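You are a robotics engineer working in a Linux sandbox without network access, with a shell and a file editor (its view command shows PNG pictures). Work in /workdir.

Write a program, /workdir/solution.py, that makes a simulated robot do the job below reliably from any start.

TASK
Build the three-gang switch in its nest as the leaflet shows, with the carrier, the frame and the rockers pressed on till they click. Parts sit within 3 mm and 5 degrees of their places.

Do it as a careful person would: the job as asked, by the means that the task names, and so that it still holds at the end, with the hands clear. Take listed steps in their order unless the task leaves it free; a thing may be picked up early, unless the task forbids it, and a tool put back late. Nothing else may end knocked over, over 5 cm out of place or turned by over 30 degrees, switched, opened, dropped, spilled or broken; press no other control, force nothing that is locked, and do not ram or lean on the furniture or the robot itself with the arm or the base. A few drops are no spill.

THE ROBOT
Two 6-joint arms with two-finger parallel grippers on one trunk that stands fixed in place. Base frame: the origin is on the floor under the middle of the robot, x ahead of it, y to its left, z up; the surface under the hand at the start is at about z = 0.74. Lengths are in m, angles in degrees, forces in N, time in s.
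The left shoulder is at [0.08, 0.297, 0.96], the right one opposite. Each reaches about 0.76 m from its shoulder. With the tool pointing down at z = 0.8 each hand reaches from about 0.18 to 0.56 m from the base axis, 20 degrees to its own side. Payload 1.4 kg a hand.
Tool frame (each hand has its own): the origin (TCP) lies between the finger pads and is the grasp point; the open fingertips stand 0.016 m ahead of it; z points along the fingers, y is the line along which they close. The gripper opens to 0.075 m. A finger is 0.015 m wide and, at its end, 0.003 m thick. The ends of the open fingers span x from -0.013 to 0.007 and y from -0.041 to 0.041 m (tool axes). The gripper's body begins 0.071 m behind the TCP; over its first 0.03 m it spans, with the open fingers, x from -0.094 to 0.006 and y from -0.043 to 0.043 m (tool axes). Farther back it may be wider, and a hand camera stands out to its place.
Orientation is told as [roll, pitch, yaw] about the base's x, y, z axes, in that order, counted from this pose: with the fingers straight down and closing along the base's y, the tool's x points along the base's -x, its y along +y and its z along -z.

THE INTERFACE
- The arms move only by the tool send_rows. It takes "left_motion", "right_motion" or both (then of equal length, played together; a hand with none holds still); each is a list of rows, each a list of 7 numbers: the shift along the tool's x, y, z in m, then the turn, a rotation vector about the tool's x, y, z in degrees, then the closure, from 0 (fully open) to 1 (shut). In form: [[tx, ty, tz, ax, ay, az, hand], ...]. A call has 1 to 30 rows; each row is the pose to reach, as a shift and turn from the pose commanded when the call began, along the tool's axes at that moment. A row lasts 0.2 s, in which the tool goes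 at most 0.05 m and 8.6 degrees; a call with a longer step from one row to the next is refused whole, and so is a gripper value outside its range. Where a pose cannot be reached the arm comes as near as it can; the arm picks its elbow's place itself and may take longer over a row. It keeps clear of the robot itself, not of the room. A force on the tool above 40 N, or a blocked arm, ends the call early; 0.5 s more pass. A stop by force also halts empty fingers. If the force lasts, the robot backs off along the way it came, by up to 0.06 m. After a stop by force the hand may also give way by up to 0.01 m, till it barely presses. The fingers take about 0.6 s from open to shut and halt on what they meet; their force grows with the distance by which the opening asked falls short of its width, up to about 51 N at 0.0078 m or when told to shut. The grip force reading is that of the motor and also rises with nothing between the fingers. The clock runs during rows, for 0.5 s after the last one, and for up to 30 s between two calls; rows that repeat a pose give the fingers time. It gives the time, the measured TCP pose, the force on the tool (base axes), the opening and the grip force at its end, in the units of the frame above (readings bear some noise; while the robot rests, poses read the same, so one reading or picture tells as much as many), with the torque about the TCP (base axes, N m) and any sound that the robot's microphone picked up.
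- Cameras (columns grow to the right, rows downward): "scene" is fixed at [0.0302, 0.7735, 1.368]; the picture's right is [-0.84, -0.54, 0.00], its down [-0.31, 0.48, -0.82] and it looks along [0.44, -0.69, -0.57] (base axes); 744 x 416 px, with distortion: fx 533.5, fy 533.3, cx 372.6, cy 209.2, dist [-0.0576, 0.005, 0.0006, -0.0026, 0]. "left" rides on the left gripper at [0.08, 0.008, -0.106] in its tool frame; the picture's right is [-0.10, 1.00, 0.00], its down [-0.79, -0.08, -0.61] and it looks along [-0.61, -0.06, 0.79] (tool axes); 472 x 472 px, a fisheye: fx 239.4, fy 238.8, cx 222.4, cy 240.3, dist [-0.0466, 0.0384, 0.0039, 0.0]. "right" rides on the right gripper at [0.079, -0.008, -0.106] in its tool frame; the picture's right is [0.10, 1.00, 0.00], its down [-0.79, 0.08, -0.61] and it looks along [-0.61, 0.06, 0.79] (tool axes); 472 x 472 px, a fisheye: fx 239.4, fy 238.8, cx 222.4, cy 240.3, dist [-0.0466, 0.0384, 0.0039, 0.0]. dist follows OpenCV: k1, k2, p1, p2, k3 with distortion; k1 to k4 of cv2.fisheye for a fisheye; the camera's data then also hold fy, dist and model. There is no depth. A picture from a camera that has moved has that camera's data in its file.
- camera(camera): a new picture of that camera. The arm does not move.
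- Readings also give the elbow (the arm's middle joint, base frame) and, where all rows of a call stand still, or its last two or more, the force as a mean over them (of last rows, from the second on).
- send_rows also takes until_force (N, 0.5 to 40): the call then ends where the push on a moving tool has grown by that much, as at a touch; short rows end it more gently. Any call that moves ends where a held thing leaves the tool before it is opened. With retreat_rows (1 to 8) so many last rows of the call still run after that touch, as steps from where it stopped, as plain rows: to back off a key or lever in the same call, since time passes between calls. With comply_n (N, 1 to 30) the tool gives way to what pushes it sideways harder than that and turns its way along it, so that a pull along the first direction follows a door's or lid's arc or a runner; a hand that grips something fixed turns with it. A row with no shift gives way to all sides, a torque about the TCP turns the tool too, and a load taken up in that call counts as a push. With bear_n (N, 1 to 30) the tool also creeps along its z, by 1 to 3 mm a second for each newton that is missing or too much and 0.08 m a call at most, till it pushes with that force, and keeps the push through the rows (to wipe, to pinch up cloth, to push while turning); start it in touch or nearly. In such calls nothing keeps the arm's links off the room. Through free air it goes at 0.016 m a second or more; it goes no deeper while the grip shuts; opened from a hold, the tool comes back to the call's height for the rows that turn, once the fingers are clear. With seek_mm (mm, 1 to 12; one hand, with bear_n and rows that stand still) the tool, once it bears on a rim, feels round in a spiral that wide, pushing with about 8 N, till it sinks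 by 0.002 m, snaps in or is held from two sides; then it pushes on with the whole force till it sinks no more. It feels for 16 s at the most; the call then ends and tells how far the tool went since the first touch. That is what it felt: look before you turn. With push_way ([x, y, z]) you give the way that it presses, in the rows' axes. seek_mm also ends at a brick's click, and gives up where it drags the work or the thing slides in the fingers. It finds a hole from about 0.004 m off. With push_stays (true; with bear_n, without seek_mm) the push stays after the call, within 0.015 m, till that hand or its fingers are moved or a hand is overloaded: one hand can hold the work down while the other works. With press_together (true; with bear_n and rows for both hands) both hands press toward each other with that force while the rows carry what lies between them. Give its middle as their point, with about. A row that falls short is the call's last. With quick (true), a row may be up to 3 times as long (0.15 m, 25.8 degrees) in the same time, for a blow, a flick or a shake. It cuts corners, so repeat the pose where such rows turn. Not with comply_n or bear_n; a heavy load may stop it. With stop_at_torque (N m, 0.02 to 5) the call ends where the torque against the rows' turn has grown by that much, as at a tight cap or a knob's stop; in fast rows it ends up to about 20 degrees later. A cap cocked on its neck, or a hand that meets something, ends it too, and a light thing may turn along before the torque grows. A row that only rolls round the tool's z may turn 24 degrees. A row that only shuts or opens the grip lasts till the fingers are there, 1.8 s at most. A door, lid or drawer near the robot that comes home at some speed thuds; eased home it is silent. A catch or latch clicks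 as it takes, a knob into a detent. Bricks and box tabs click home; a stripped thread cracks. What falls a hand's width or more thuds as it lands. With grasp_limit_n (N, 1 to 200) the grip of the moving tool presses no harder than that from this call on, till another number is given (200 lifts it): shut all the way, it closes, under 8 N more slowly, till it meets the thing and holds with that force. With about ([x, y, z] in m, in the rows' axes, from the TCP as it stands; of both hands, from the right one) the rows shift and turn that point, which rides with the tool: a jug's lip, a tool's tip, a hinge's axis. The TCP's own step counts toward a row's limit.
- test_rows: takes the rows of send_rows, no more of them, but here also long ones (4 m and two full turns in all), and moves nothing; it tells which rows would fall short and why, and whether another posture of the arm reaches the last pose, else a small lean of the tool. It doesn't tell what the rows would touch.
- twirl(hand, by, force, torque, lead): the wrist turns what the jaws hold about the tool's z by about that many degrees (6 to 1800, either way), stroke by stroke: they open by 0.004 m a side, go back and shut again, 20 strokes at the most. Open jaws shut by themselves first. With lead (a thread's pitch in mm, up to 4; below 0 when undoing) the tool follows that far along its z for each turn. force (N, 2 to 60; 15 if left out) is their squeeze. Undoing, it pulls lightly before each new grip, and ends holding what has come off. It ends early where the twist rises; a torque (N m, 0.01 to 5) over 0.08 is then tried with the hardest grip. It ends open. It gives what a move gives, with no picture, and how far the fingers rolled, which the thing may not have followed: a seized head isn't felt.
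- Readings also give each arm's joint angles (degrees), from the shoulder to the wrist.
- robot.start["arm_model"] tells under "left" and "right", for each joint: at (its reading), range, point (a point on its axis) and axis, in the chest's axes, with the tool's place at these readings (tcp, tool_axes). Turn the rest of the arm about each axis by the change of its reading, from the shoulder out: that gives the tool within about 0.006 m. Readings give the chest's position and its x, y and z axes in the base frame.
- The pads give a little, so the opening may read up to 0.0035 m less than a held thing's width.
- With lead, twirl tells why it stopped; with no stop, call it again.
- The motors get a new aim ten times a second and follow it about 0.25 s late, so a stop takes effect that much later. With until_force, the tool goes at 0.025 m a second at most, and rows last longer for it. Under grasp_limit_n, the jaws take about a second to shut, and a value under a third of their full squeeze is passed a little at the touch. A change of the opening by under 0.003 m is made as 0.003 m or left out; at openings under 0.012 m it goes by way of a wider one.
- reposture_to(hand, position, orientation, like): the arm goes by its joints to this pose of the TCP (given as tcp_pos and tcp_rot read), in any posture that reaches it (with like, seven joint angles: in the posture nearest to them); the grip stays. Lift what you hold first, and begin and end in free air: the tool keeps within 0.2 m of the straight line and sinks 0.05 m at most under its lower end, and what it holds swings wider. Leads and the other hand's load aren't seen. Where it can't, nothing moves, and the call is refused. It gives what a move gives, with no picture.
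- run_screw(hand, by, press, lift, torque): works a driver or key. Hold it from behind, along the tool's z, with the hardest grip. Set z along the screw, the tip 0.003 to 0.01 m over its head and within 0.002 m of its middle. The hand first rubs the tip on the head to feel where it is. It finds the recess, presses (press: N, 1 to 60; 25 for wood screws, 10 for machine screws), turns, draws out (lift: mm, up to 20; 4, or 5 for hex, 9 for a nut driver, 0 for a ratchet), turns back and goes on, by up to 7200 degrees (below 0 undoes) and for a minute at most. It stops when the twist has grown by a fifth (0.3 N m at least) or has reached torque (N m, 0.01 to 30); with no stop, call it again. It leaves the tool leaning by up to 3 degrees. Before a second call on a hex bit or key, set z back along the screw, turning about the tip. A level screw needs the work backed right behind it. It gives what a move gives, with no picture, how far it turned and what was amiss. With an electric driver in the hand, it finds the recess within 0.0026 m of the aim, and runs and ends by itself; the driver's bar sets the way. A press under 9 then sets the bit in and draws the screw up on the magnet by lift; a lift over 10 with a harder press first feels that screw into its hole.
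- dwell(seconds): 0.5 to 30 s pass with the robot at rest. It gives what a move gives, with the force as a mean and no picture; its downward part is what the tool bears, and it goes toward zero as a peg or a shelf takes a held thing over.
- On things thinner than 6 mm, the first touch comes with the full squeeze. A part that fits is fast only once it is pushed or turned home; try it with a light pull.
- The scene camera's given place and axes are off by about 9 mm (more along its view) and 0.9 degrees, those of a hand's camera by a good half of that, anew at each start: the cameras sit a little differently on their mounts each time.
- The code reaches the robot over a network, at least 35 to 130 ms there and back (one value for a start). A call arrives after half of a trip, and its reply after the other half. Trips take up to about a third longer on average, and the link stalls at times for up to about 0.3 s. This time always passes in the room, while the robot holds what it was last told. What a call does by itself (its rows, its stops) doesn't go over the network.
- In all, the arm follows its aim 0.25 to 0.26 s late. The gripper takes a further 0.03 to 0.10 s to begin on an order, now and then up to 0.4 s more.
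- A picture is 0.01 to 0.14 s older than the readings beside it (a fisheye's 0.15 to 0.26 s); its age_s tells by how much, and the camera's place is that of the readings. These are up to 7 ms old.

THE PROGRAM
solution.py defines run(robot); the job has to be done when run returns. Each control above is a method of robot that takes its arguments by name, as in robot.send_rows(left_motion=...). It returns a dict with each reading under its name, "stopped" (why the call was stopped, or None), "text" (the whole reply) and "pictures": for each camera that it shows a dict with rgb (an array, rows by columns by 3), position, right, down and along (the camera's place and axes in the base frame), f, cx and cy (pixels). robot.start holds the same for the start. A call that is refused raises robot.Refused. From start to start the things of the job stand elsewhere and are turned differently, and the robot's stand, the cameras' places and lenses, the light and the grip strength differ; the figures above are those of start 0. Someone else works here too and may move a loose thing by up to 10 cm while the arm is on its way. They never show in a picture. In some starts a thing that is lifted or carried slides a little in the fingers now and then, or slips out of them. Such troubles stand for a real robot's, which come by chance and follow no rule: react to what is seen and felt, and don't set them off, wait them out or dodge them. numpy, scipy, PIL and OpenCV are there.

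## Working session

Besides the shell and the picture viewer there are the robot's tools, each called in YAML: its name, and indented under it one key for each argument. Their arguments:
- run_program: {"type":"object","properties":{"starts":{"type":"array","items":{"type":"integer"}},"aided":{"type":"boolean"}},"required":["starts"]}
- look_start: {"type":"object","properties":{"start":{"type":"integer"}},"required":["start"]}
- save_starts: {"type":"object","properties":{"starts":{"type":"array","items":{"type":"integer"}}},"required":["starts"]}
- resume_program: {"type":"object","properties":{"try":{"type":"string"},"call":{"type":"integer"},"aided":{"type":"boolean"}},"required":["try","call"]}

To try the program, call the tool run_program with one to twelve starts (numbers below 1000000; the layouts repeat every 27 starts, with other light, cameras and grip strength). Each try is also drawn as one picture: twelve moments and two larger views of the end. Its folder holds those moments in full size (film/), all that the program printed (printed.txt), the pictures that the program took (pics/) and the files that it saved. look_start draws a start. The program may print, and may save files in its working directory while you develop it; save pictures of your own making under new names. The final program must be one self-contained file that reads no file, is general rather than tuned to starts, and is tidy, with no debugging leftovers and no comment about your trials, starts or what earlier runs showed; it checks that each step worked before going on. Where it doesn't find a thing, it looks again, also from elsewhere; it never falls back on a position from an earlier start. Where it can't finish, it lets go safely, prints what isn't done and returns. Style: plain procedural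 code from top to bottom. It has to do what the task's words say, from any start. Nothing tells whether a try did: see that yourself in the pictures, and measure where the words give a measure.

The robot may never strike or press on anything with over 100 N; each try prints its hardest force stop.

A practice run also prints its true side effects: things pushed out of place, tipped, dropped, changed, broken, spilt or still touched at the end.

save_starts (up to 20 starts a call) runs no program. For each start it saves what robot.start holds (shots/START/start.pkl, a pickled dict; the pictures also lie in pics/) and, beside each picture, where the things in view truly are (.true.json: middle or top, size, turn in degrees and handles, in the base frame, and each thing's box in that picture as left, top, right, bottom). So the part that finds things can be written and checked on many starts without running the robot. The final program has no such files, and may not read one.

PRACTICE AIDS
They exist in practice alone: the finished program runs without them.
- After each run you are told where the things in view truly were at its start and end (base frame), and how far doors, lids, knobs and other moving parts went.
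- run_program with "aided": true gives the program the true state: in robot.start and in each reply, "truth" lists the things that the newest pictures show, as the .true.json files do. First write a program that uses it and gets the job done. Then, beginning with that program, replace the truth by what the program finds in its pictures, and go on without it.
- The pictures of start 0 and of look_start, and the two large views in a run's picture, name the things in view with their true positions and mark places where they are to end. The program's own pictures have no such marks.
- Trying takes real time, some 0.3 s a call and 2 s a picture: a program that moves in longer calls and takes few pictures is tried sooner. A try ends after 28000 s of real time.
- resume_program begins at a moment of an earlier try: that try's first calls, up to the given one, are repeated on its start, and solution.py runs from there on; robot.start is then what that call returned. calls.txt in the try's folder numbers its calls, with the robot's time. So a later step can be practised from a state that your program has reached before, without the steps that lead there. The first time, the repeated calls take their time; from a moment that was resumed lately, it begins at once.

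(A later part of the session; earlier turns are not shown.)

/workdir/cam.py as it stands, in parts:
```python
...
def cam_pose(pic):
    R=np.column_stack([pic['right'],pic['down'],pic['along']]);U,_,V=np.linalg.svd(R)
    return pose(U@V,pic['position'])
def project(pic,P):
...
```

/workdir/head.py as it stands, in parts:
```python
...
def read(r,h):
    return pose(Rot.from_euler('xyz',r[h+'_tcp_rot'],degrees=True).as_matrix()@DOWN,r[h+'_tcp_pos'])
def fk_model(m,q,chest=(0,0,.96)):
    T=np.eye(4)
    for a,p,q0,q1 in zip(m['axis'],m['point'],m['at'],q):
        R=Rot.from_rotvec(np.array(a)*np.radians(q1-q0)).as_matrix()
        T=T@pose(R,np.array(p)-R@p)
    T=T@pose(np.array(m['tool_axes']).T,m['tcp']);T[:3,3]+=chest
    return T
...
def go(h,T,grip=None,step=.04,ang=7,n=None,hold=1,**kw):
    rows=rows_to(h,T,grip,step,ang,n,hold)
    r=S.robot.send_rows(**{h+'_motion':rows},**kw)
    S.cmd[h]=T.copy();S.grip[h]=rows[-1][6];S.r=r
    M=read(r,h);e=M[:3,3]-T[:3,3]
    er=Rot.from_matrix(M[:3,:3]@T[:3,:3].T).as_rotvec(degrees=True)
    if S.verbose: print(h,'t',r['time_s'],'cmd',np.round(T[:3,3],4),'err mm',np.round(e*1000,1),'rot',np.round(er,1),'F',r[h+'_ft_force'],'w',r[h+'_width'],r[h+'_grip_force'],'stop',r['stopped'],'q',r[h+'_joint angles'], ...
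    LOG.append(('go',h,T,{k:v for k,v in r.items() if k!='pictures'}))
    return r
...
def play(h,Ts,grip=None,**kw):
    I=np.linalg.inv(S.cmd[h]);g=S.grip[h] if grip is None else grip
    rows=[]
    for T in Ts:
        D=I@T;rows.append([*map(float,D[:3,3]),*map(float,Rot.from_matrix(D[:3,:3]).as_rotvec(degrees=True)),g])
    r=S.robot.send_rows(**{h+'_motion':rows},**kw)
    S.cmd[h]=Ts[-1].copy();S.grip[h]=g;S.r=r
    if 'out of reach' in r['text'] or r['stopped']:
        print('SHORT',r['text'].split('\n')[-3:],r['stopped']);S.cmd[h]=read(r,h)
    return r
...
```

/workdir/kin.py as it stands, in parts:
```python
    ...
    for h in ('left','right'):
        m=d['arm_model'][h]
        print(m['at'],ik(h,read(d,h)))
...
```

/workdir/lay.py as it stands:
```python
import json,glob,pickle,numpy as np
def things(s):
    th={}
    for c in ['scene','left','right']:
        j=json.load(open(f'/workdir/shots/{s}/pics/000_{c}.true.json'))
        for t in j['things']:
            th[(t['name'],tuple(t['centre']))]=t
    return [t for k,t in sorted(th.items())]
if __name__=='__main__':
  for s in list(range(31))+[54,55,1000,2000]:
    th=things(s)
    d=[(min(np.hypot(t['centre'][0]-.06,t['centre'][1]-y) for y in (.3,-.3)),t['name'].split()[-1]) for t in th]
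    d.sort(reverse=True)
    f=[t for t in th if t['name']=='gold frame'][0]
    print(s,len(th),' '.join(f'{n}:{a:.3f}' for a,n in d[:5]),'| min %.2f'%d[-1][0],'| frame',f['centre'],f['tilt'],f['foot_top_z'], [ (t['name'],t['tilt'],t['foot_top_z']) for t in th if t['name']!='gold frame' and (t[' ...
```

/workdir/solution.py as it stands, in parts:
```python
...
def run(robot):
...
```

View /workdir/v/a.png

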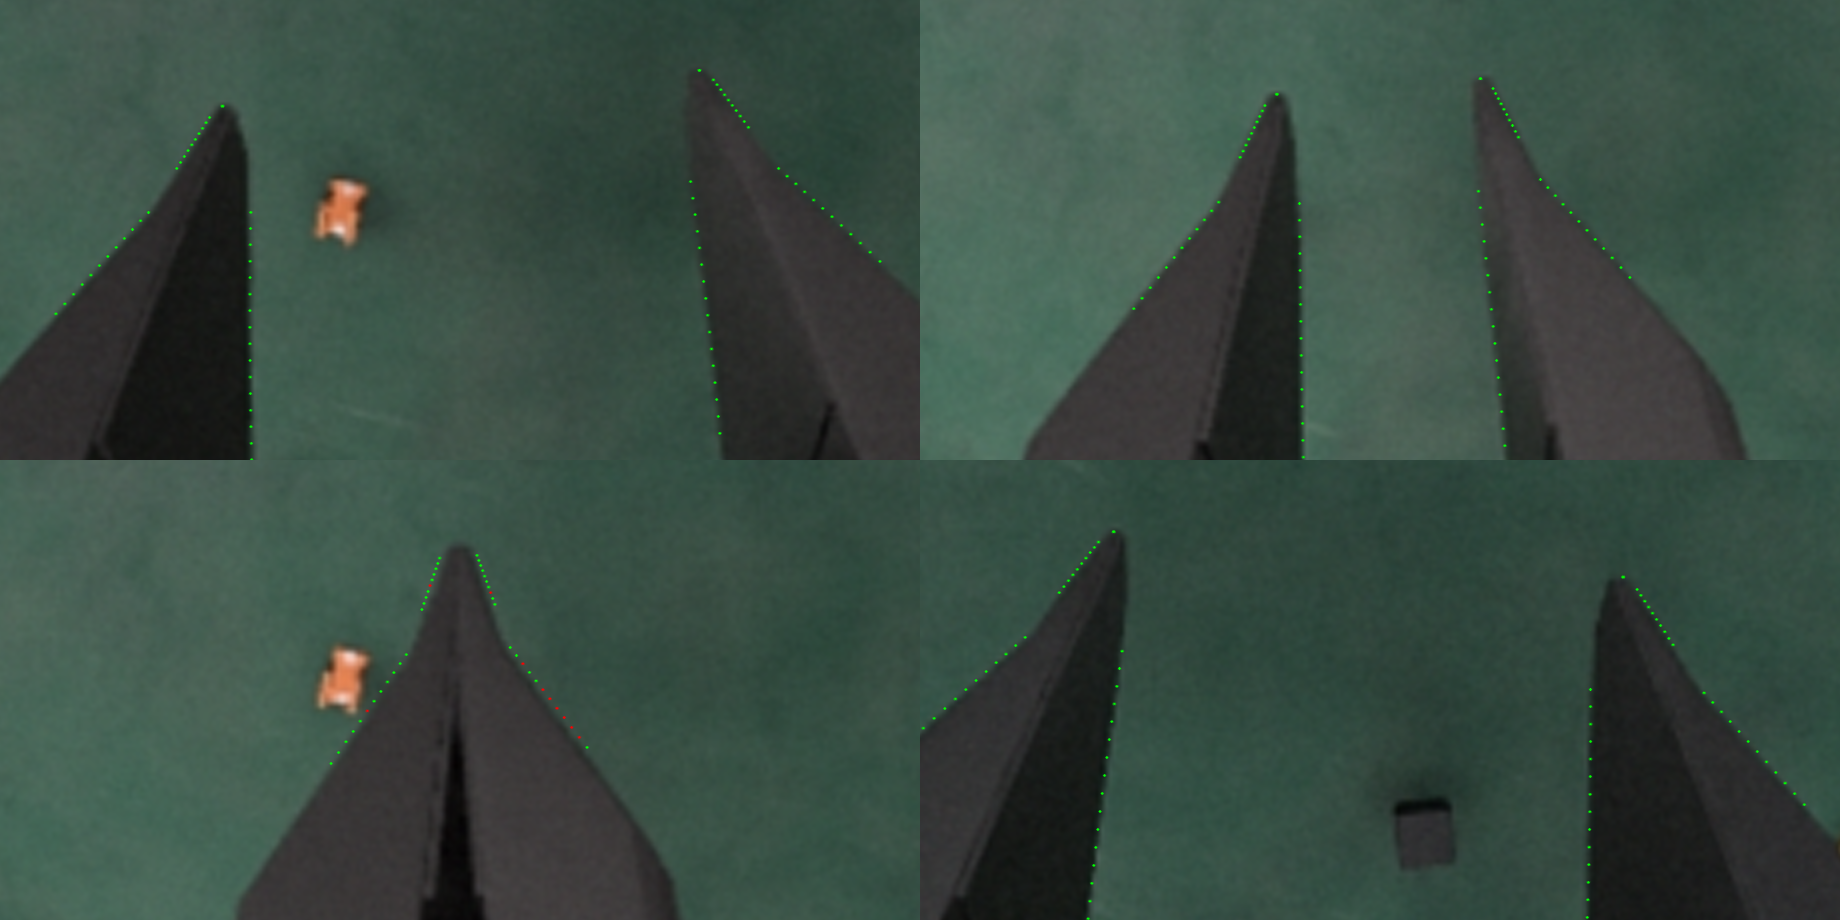

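```bash
cd /workdir
cat > lib0.py <<'E'
import itertools
from types import SimpleNamespace

import cv2
import numpy as np
from numpy.linalg import inv, norm
from scipy.optimize import least_squares
from scipy.spatial.transform import Rotation

MM = 0.001
TABLE = 0.74
HANDS = ("left", "right")
SIDE = {"left": 1, "right": -1}
DOWN = np.diag([-1.0, 1.0, -1.0])
OPEN = 0.075

# What the program has found out so far; run() fills it.
S = SimpleNamespace()


# ---------------------------------------------------------------- poses

def pose(rot=np.eye(3), at=(0, 0, 0)):
    T = np.eye(4)
    T[:3, :3], T[:3, 3] = rot, at
    return T


def shift(x=0.0, y=0.0, z=0.0):
    return pose(at=(x, y, z))


def turn(axis, degrees):
    c, s = np.cos(np.radians(degrees)), np.sin(np.radians(degrees))
    i, j = {"x": (1, 2), "y": (2, 0), "z": (0, 1)}[axis]
    T = np.eye(4)
    T[i, i], T[i, j], T[j, i], T[j, j] = c, -s, s, c
    return T


def twist(v):
    """The pose for a rotation vector (radians) followed by a shift."""
    return pose(cv2.Rodrigues(np.array(v[:3], float))[0], v[3:6])


def untwist(T):
    return np.r_[Rotation.from_matrix(T[:3, :3]).as_rotvec(), T[:3, 3]]


def apply(T, points):
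    return np.asarray(points) @ T[:3, :3].T + T[:3, 3]


def angle(A, B):
    return np.degrees(np.arccos(np.clip((np.trace(A[:3, :3].T @ B[:3, :3]) - 1) / 2, -1, 1)))


def blend(A, B, share):
    return A @ twist(untwist(inv(A) @ B) * share)


def aimed(at, heading=0.0, tilt=0.0):
    """A tool pose whose fingers lean out by tilt towards heading."""
    return shift(*at) @ turn("z", heading) @ turn("y", -tilt) @ pose(DOWN)


def yaw_of(T):
    return np.degrees(np.arctan2(T[1, 0], T[0, 0]))


# ---------------------------------------------------------------- the arms

UPPER_ARM, FOREARM, ELBOW_BEND = 0.264, 0.2522, np.radians(13.76)
WRIST, HAND_LENGTH, HAND_OFFSET, SHOULDER_OFFSET = 0.074, 0.1665, 0.0437, 0.02
JOINT_LOW = np.radians([-140, -80, 10, -86, 6, -115])
JOINT_HIGH = np.radians([165, 114, 170, 86, 174, 115])
STICKING = np.radians([0.35, 0.85, 0.8, 0.5, 0.35, 0.45])


def arm_base(hand):
    return np.array([0.06, 0.3 * SIDE[hand], 0.96])


def forward(hand, q):
    side, up = SIDE[hand], np.array([0, 0, 1.0])
    out = np.array([np.cos(q[0]), -side * np.sin(q[0]), 0])
    across = np.array([-out[1], out[0], 0])
    slope, pitch = q[1] + q[2] - ELBOW_BEND, np.pi - q[1] - q[2] - q[3]
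    down, ahead = out * np.sin(pitch) - up * np.cos(pitch), out * np.cos(pitch) + up * np.sin(pitch)
    wrist = (arm_base(hand) + WRIST * down
             + out * (SHOULDER_OFFSET + UPPER_ARM * np.sin(q[1]) + FOREARM * np.sin(slope))
             + up * (UPPER_ARM * np.cos(q[1]) + FOREARM * np.cos(slope)))
    z = down * np.sin(q[4]) - side * across * np.cos(q[4])
    beside = across * np.sin(q[4]) + side * down * np.cos(q[4])
    x = -ahead * np.cos(q[5]) - side * beside * np.sin(q[5])
    y = beside * np.cos(q[5]) - side * ahead * np.sin(q[5])
    return pose(np.column_stack([x, y, z]), wrist + HAND_OFFSET * x + HAND_LENGTH * z)


def inverse(hand, T):
    """Joint angles for one or many tool poses, and the length the arm has to spare."""
    side = SIDE[hand]
    x, y, z = T[..., :3, 0], T[..., :3, 1], T[..., :3, 2]
    wrist = T[..., :3, 3] - HAND_OFFSET * x - HAND_LENGTH * z - arm_base(hand)
    swing = np.arctan2(wrist[..., 1], wrist[..., 0])
    c, s = np.cos(swing), np.sin(swing)
    pitch = np.arctan2(z[..., 0] * c + z[..., 1] * s, -z[..., 2])
    lean = np.arcsin(np.clip(z[..., 1] * c - z[..., 0] * s, -1, 1))
    far = np.hypot(wrist[..., 0], wrist[..., 1]) - SHOULDER_OFFSET - WRIST * np.sin(pitch)
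    high = wrist[..., 2] + WRIST * np.cos(pitch)
    span = np.hypot(far, high)
    bend = np.arccos(np.clip((span ** 2 - UPPER_ARM ** 2 - FOREARM ** 2) / (2 * UPPER_ARM * FOREARM), -1, 1))
    shoulder = np.arctan2(far, high) - np.arctan2(FOREARM * np.sin(bend), UPPER_ARM + FOREARM * np.cos(bend))
    ahead = np.stack([c * np.cos(pitch), s * np.cos(pitch), np.sin(pitch)], -1)
    roll = np.arctan2((y * ahead).sum(-1), -(x * ahead).sum(-1))
    elbow = bend + ELBOW_BEND
    q = [-side * swing, shoulder, elbow, np.pi - pitch - shoulder - elbow, np.pi / 2 + side * lean, -side * roll]
    return np.stack(q, -1), UPPER_ARM + FOREARM - span


def reachable(hand, T, spare=0.006):
    q, left_over = inverse(hand, T)
    return (left_over > spare) & (q > JOINT_LOW).all(-1) & (q < JOINT_HIGH).all(-1)


def weight_levers(q):
    """How hard gravity pulls on each joint, in shares of its pull on the stretched arm."""
    pitch = np.pi - q[1] - q[2] - q[3]
    hand = np.sin(pitch) * (0.4 + 0.6 * np.sin(q[4]))
    forearm = 0.8 * np.sin(q[1] + q[2] - ELBOW_BEND) + 0.2 * hand
    return np.array([0, 0.55 * np.sin(q[1]) + 0.45 * forearm, forearm, hand, -np.cos(pitch) * np.cos(q[4]), 0])


def true_pose(hand, q, errors=None):
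    """Where the tool really is when the motors read q: offsets, sag and the tool's seat."""
    e = S.errors[hand] if errors is None else errors
    return forward(hand, q + e[:6] + e[6:12] * weight_levers(q)) @ twist(e[12:18])


def motor_pose(hand, T):
    """The pose that the motors read when the tool really is at T."""
    e = S.errors[hand]
    real = inverse(hand, T @ inv(twist(e[12:18])))[0]
    q = real - e[:6]
    return forward(hand, q - e[6:12] * weight_levers(q))


def reading(hand, reply=None):
    reply = reply or S.reply
    rot = Rotation.from_euler("xyz", reply[hand + "_tcp_rot"], degrees=True).as_matrix()
    return pose(rot @ DOWN, reply[hand + "_tcp_pos"])


def where(hand):
    return true_pose(hand, inverse(hand, reading(hand))[0])


def width(hand):
    return S.reply[hand + "_width"]


def play(hand, poses, gap=None, **options):
    """Send motor poses as rows. Returns False if the call ended early or fell short."""
    if gap is not None:
        S.gap[hand] = gap
    closure = float(np.clip(1 - S.gap[hand] / OPEN, 0, 1))
    for first in range(0, len(poses), 30):
        batch, back = poses[first:first + 30], inv(S.command[hand])
        steps = [untwist(back @ T) for T in batch]
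        rows = [[*map(float, v[3:]), *map(float, np.degrees(v[:3])), closure] for v in steps]
        S.reply = S.robot.send_rows(**{hand + "_motion": rows}, **options)
        S.command[hand] = batch[-1]
        if S.reply["stopped"] or "out of reach" in S.reply["text"]:
            S.command[hand] = reading(hand)
            return False
    return True


def between(A, B, step=0.035, degrees=7.0):
    count = int(np.ceil(max(norm((B - A)[:3, 3]) / step, angle(A, B) / degrees, 1)))
    return [blend(A, B, (k + 1) / count) for k in range(count)]


def shaken(hand, poses, strengths):
    """The same poses with the joints rocked to and fro, which frees them of their friction."""
    return [forward(hand, inverse(hand, T)[0] + STICKING * strength * (-1) ** k)
            for k, (T, strength) in enumerate(zip(poses, strengths))]


def easing(hand, T, rows=14):
    return shaken(hand, [T] * rows, np.linspace(1.45, 0.3, rows)) + [T]


def swing(hand, A, B):
    """Motor poses from A to B with all joints turning evenly."""
    qa, qb = inverse(hand, A)[0], inverse(hand, B)[0]
    count = int(np.ceil(np.degrees(np.abs(qb - qa).max()) / 6)) + 1
    poses = [A]
    for k in range(count):
        poses += between(poses[-1], forward(hand, qa + (qb - qa) * (k + 1) / count), 0.045, 8.2)
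    return poses[1:]


def move(hand, T, gap=None, step=0.035, ease=True):
    """Straight to the true pose T."""
    goal = motor_pose(hand, T)
    return play(hand, between(S.command[hand], goal, step) + (easing(hand, goal) if ease else []), gap)


def settle(hand, T, within=0.6 * MM, tries=5, gap=None):
    """Come to rest at the true pose T, as nearly as the joints' friction allows."""
    for _ in range(tries):
        if not move(hand, T, gap, step=0.01):
            return False
        S.command[hand] = blend(S.command[hand], reading(hand), 0.35)
        if norm((where(hand) - T)[:3, 3] * [1, 1, 0.5]) < within:
            break
    return True


# ---------------------------------------------------------------- pictures

def project(pic, points):
    """Pixels of points given in the fisheye camera's frame."""
    k, off = pic["dist"], np.hypot(points[..., 0], points[..., 1]) + 1e-12
    t = np.arctan2(off, points[..., 2])
    t2 = t * t
    scale = t * (1 + t2 * (k[0] + t2 * (k[1] + t2 * (k[2] + t2 * k[3])))) / off
    return np.stack([pic["cx"] + pic["f"] * scale * points[..., 0],
                     pic["cy"] + pic["fy"] * scale * points[..., 1]], -1)


def rays(pic, pixels):
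    k = pic["dist"]
    x, y = (pixels[..., 0] - pic["cx"]) / pic["f"], (pixels[..., 1] - pic["cy"]) / pic["fy"]
    off = np.hypot(x, y) + 1e-12
    grid = np.linspace(0, 1.6, 800)
    t = np.interp(off, grid * (1 + k[0] * grid ** 2 + k[1] * grid ** 4 + k[2] * grid ** 6 + k[3] * grid ** 8), grid)
    return np.stack([np.sin(t) * x / off, np.sin(t) * y / off, np.cos(t)], -1)


def given_pose(pic):
    u, _, v = np.linalg.svd(np.column_stack([pic["right"], pic["down"], pic["along"]]))
    return pose(u @ v, pic["position"])


def prepare(pic, hand, gap):
    """Add to a picture the joint angles, the camera's true pose and the colour gradients."""
    pic = dict(pic, hand=hand, gap=gap)
    pic["q"] = inverse(hand, given_pose(pic) @ inv(S.given_mount[hand]))[0]
    pic["pose"] = true_pose(hand, pic["q"]) @ S.mount[hand]
    rgb = cv2.GaussianBlur(pic["rgb"].astype(np.float32), (0, 0), 0.6)
    tones = np.dstack([rgb.mean(2), 2 * (rgb[..., 0] - rgb[..., 1]), 1.5 * (rgb[..., 2] - rgb[..., 1])])
    pic["dx"], pic["dy"] = cv2.Scharr(tones, -1, 1, 0) / 32, cv2.Scharr(tones, -1, 0, 1) / 32
    return pic


def look(hand):
    return prepare(S.robot.camera(camera=hand)["pictures"][hand], hand, width(hand))


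def in_view(pic, pixels, margin=4):
    size = np.array(pic["rgb"].shape[1::-1])
    return ((pixels > margin) & (pixels < size - 1 - margin)).all(-1) & (
        norm(pixels - [pic["cx"], pic["cy"]], axis=-1) < 1.02 * pic["f"] - margin)


def lookup(image, pixels):
    at = np.clip(np.rint(pixels).astype(int), 0, np.array(image.shape[1::-1]) - 1)
    return image[at[..., 1], at[..., 0]]


# ---------------------------------------------------------------- edge models

def rectangle(x, y, z, length, depth, inside=0):
    """Four edges; inside is +1 where the inside is brighter, -1 where darker, 0 if either."""
    corners = [(x + a * length / 2, y + b * depth / 2, z) for a, b in ((-1, -1), (1, -1), (1, 1), (-1, 1))]
    return [(corners[k], corners[(k + 1) % 4], inside) for k in range(4)]


def circle(x, y, z, radius, inside=0):
    corners = [(x + 1.05 * radius * np.cos(a), y + 1.05 * radius * np.sin(a), z) for a in np.arange(10) * np.pi / 5]
    return [(corners[k], corners[(k + 1) % 10], inside) for k in range(10)]


def box_edges(x, y, low, high, length, depth):
    top, foot = rectangle(x, y, high, length, depth), rectangle(x, y, low, length, depth)
    return top + foot + [(a[0], b[0], 0) for a, b in zip(top, foot)]


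def edge_model(edges, boxes=(), step=1.5):
    """Points along edges, and the boxes (x, y, low, high, length, depth) that may hide them; from mm."""
    points, ways, signs = [], [], []
    for a, b, sign in edges:
        a, b = np.array(a, float), np.array(b, float)
        length = norm(b - a)
        count = max(1, round((length - 2) / step))
        share = 0.5 + ((np.arange(count) + 0.5) / count - 0.5) * max(length - 2, 0) / length
        points.append(a + share[:, None] * (b - a))
        ways.append(np.tile((b - a) / length, (count, 1)))
        signs += [sign] * count
    spans = [[(x - length / 2, y - depth / 2, low), (x + length / 2, y + depth / 2, high)]
             for x, y, low, high, length, depth in boxes]
    return SimpleNamespace(points=np.vstack(points) * MM, ways=np.vstack(ways), signs=np.array(signs),
                           boxes=np.array(spans, float).reshape(-1, 2, 3) * MM)


def hidden(points, eye, boxes):
    """Which points the boxes hide from the eye."""
    way = (eye - points + 1e-10)[:, None]
    a, b = (boxes[:, 0] + 2e-5 - points[:, None]) / way, (boxes[:, 1] - 2e-5 - points[:, None]) / way
    return (np.maximum(np.minimum(a, b).max(2), 0) < np.minimum(np.maximum(a, b).min(2), 1)).any(1)


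def edge_pixels(pic, T, points, ways):
    """Pixels and outward normals of edge points; T takes them to the camera's frame."""
    pixels = project(pic, apply(T, points))
    along = project(pic, apply(T, points + ways * 1e-4)) - pixels
    along /= norm(along, axis=1, keepdims=True) + 1e-12
    return pixels, np.column_stack([along[:, 1], -along[:, 0]])


def match_edges(pic, T, model, reach, covered=None):
    """Find in the picture the edge nearest to each visible model point."""
    pixels, normals = edge_pixels(pic, T, model.points, model.ways)
    seen = in_view(pic, pixels) & ~hidden(model.points, inv(T)[:3, 3], model.boxes)
    if covered is not None:
        seen &= ~lookup(covered, pixels)
    pixels, normals, signs = pixels[seen], normals[seen], model.signs[seen, None]
    if not seen.any():
        return model.points[seen], pixels, normals, np.zeros(0)
    offsets = np.arange(-np.ceil(2.5 * reach + 1), np.ceil(2.5 * reach + 1) + 0.1, 0.5)
    at = (pixels[:, None] + offsets[:, None] * normals[:, None]).astype(np.float32)
    slope = (cv2.remap(pic["dx"], at, None, cv2.INTER_CUBIC) * normals[:, None, :1]
             + cv2.remap(pic["dy"], at, None, cv2.INTER_CUBIC) * normals[:, None, 1:])
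    strength = np.where(signs == 0, norm(slope, axis=2), np.maximum(0, slope[..., 0] * signs))
    peaks = (strength[:, 1:-1] >= strength[:, :-2]) & (strength[:, 1:-1] > strength[:, 2:])
    merit = peaks * np.sqrt(strength[:, 1:-1]) * np.exp(-0.5 * (offsets[1:-1] / (1.5 * reach)) ** 2)
    row, k = np.arange(len(pixels)), merit.argmax(1) + 1
    before, peak, after = strength[row, k - 1], strength[row, k], strength[row, k + 1]
    off = offsets[k] + np.clip(0.25 * (before - after) / np.minimum(before - 2 * peak + after, -1e-6), -0.5, 0.5)
    weights = (merit.max(1) > 0) * peak ** 2 / (peak ** 2 + 16) * np.exp(-0.5 * (off / reach) ** 2)
    return model.points[seen], pixels + normals * off[:, None], normals, weights


def fit_edges(views, T, spread, reaches=(3, 2, 1.5, 1, 1, 0.7, 0.7)):
    """Move the pose T till the model's edges lie on those in the pictures.

    views holds (picture, camera pose, model, covered pixels). spread says how far T may be
    off about (degrees) and along (mm) its own axes. Returns the pose and the share of edges found.
    """
    scale, v, score = np.r_[np.radians(spread[:3]), np.array(spread[3:]) * MM], np.zeros(6), 0.0
    for reach in reaches:
        normal, side, found = np.eye(6), v.copy(), []
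        for pic, camera, model, covered in views:
            start = inv(camera) @ T
            points, pixels, normals, weights = match_edges(pic, start @ twist(v * scale), model, reach, covered)
            misses = [((project(pic, apply(start @ twist((v + d) * scale), points)) - pixels) * normals).sum(1)
                      for d in np.vstack([np.zeros(6), np.eye(6) * 1e-3])]
            slopes = (np.array(misses[1:]) - misses[0]) / 1e-3
            normal += (slopes * weights) @ slopes.T
            side += (slopes * weights) @ misses[0]
            found.append(weights)
        v -= np.linalg.solve(normal, side)
        found = np.concatenate(found)
        score = found.mean() if len(found) > 8 else 0.0
    return T @ twist(v * scale), score


def search_edges(pic, T, model, pixels_off, yaws=(0,), scales=(1,), covered=None):
    """The pose near T (model to camera) whose edges fit best, over shifts, turns and distances."""
    slope = cv2.GaussianBlur(np.dstack([pic["dx"][..., 0], pic["dy"][..., 0]]), (0, 0), 1.2)
    slope /= norm(slope, axis=2, keepdims=True) + 4
    if covered is not None:
        slope[covered] = 0
    pad = 2 * pixels_off + 1
    slope = np.pad(slope, ((pad, pad), (pad, pad), (0, 0)))
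    seen = ~hidden(model.points, inv(T)[:3, 3], model.boxes)
    seen &= np.cumsum(seen) % max(1, seen.sum() // 200) == 0
    best = (-np.inf, T, np.zeros(2))
    for yaw, scale in itertools.product(yaws, scales):
        tried = T @ turn("z", yaw)
        tried[:3, 3] *= scale
        pixels, normals = edge_pixels(pic, tried, model.points[seen], model.ways[seen])
        corners = np.clip(np.rint(pixels).astype(int) + pad - pixels_off, 0, np.array(slope.shape[1::-1]) - pad)
        votes = np.zeros((pad, pad), np.float32)
        for (u, v), normal, sign in zip(corners, normals.astype(np.float32), model.signs[seen]):
            vote = slope[v:v + pad, u:u + pad] @ normal
            votes += vote * sign if sign else 0.6 * np.abs(vote)
        if votes.max() > best[0]:
            best = (votes.max(), tried, np.array(np.unravel_index(votes.argmax(), votes.shape))[::-1] - pixels_off)
    _, T, off = best
    middle = project(pic, T[:3, 3])
    return twist(np.r_[np.cross(rays(pic, middle), rays(pic, middle + off)), 0, 0, 0]) @ T


# ---------------------------------------------------------------- the fingers

def finger_model(gap):
    """The fingers' outline as their own camera sees it, in the tool's frame."""
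    edges = []
    for side in (-1, 1):
        for a, b in (((6.8, 2.6, 15), (6.8, 5.6, -2)), ((7, 6.3, -9), (7, 16.1, -33)),
                     ((-11, -0.1, 14), (-41.6, 1.55, -22)), ((7, -0.3, 16), (7, 2.7, 16))):
            edges.append((*[(x, side * (gap / MM / 2 + y), z) for x, y, z in (a, b)], 0))
    model = edge_model(edges, step=1.5)
    tips = model.points[:, 2] > 15.9 * MM
    for name in ("points", "ways", "signs"):
        setattr(model, name, np.repeat(getattr(model, name), np.where(tips, 4, 1), axis=0))
    return model


def fill(mask, pic, T, corners, value=1):
    """Paint the outline of a convex body with these corners."""
    pairs = np.array(list(itertools.combinations(range(len(corners)), 2)))
    share = np.linspace(0, 1, 5)[:, None, None]
    points = (corners[pairs[:, 0]] * share + corners[pairs[:, 1]] * (1 - share)).reshape(-1, 3)
    outline = cv2.convexHull(np.rint(project(pic, apply(T, points)) * 8).astype(np.int32))
    cv2.fillConvexPoly(mask, outline, value, cv2.LINE_8, 3)


def finger_pieces(gap):
    """Each finger as convex pieces, in the tool's frame."""
    levels = [(16, -6.5, 0, 2.5), (-6, -25, 0, 6.3), (-45, -60, 0, 22), (-62, -94, 0, 24)]
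    return [np.array([(x, side * (gap / MM / 2 + y), z) for z, back, inner, outer in pair
                      for x, y in ((7, inner), (7, outer), (back, inner), (back, inner + 2.5))]) * MM
            for side in (-1, 1) for pair in zip(levels, levels[1:])]


def hand_mask(pic, margin=2):
    """The pixels that the hand itself covers."""
    mask, T = np.zeros(pic["rgb"].shape[:2], np.uint8), inv(S.mount[pic["hand"]])
    for piece in finger_pieces(pic["gap"]):
        fill(mask, pic, T, piece)
    mask[int(project(pic, apply(T, [0.007, 0, -0.05]))[1]):] = 1
    return cv2.dilate(mask, np.ones((2 * margin + 1,) * 2, np.uint8)) > 0


# ---------------------------------------------------------------- the nest
# Its frame: origin in the middle of the housing's top, x along it towards the lamp, y towards the bar.

PITCH = 30
FIXTURE_EDGES = [edge for a in (-1, 1) for edge in rectangle(a * 57.5, 0, -6.6, 9.5, 29.6, 1) + [
    edge for b in (-1, 1) for edge in rectangle(a * 34, b * 31.45, -6.6, 21.7, 9.7, 1)
    + circle(a * 66.8, b * 37.8, -13.3, 4.1, 1)]]
HOUSING_EDGES = (rectangle(0, 0, 0, 104, 52, 1) + rectangle(0, 17.95, 0, 72.3, 9.1, -1)
                 + rectangle(44.45, 0.25, 0, 8.4, 14.4, -1)
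                 + [edge for x in (-PITCH, 0, PITCH) for edge in
                    rectangle(x, 0.4, 0, 12.4, 20.55, -1) + rectangle(x, -17.35, 0, 14.4, 10.1, -1)])
HOUSING_BOX = (0, 0, -14, 0, 104, 52)
EMPTY_NEST = edge_model(FIXTURE_EDGES + HOUSING_EDGES, [HOUSING_BOX], 2)


def start_up(robot):
    S.robot, S.reply = robot, robot.start
    S.command = {hand: reading(hand) for hand in HANDS}
    S.gap = {hand: OPEN for hand in HANDS}
    S.errors = {hand: np.zeros(18) for hand in HANDS}
    S.given_mount, S.mount, S.sightings, S.nest = {}, {}, [], None
    for hand in HANDS:
        model = robot.start["arm_model"][hand]
        u, _, v = np.linalg.svd(np.array(model["tool_axes"]).T)
        tool = pose(u @ v, robot.start[hand + "_tcp_pos"])
        S.given_mount[hand] = S.mount[hand] = inv(tool) @ given_pose(robot.start["pictures"][hand])


def fit_mount(hand, pics):
    """Where the camera really sits on the hand, from the fingers' outline at several openings."""
    best = (0, None)
    for along in (-0.012, -0.006, 0, 0.006, 0.012):
        T = shift(z=along) @ inv(S.given_mount[hand])
        T = search_edges(pics[0], T, finger_model(pics[0]["gap"]), 22)
        T = pose(inv(S.given_mount[hand])[:3, :3], T[:3, 3])
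        T, score = fit_edges([(pic, np.eye(4), finger_model(pic["gap"]), None) for pic in pics], T,
                             [0.4, 0.4, 0.4, 10, 10, 10], (4, 3, 3, 2, 2, 1.5, 1, 1, 0.7, 0.7))
        best = max(best, (score, inv(T)), key=lambda found: found[0])
    return best
E
python3 - <<'E'
from lib0 import *
import pickle,head,time
np.set_printoptions(precision=2,suppress=True,linewidth=200)
for h in HANDS:
    T=aimed([.45,.05*SIDE[h],.83],-50,20);q,sp=inverse(h,T);print(np.degrees(q),head.ik(h,T)[0],np.abs(forward(h,q)-T).max())
out=[]
for s in list(range(31)):
    d=pickle.load(open(f'shots/{s}/start.pkl','rb'));start_up(SimpleNamespace(start=d))
    for h in HANDS:
        p=prepare(d['pictures'][h],h,.075);sc,M=fit_mount(h,[p]);e=np.r_[np.degrees(untwist(inv(S.given_mount[h])@M)[:3]),(M-S.given_mount[h])[:3,3]*1000]
        out.append(e)
        if s in(0,1,2,3,27) or sc<.6: print(s,h,S.given_mount[h][:3,3]*1000,e,round(sc,2))
out=np.array(out);print(out[::2].mean(0),out[::2].std(0));print(out[1::2].mean(0),out[1::2].std(0));print(np.abs(out).max(0))
E
```

```text
[ 32.06  39.78  85.27  35.85  83.95 -16.93] [ 32.06  39.78   0.    85.27  35.85  83.95 -16.93] 5.551115123125783e-16
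[ 34.62  47.53  70.67  59.84 109.91  84.27] [ 34.62  47.53   0.    70.67  59.84 109.91  84.27] 3.3306690738754696e-16
0 left [  79.91    7.49 -106.35] [ 0.07  0.14 -0.18 -1.07  1.49  5.08] 0.85
0 right [  79.47   -7.46 -107.44] [ 0.22 -0.07 -0.28 -8.89 -0.57 11.54] 0.93
1 left [  78.88    7.84 -106.2 ] [ 0.25  0.04  0.07 -2.    0.66  2.83] 0.89
1 right [  79.79   -7.81 -107.44] [ 0.11 -0.08 -0.06  0.94 -4.86  5.19] 0.85
2 left [  79.73    8.35 -106.3 ] [-0.02  0.13  0.13 -1.11 -1.13  3.81] 0.84
2 right [  79.35   -7.97 -107.6 ] [-0.02  0.22  0.29  5.24  3.58 -0.54] 0.76
3 left [  80.21    8.35 -106.45] [-0.37  0.31  0.32 -6.78  5.27 -1.65] 0.91
3 right [  78.86   -8.   -107.48] [-0.24 -0.03  0.24 -0.77  1.01  0.42] 0.86
27 left [  78.19    7.57 -105.1 ] [-0.13 -0.12 -0.24  8.91 -0.1  -7.28] 0.89
27 right [  79.91   -8.02 -107.73] [ 0.08  0.03 -0.3   2.12  0.82  4.23] 0.91
[ 0.12  0.15  0.1  -0.25 -0.52  2.58] [0.17 0.16 0.25 4.02 2.96 3.72]
[ 0.09  0.02  0.03 -1.4   0.09  3.55] [0.19 0.13 0.27 3.33 3.27 4.56]
[ 0.46  0.39  0.57  8.91  6.73 16.18]
```

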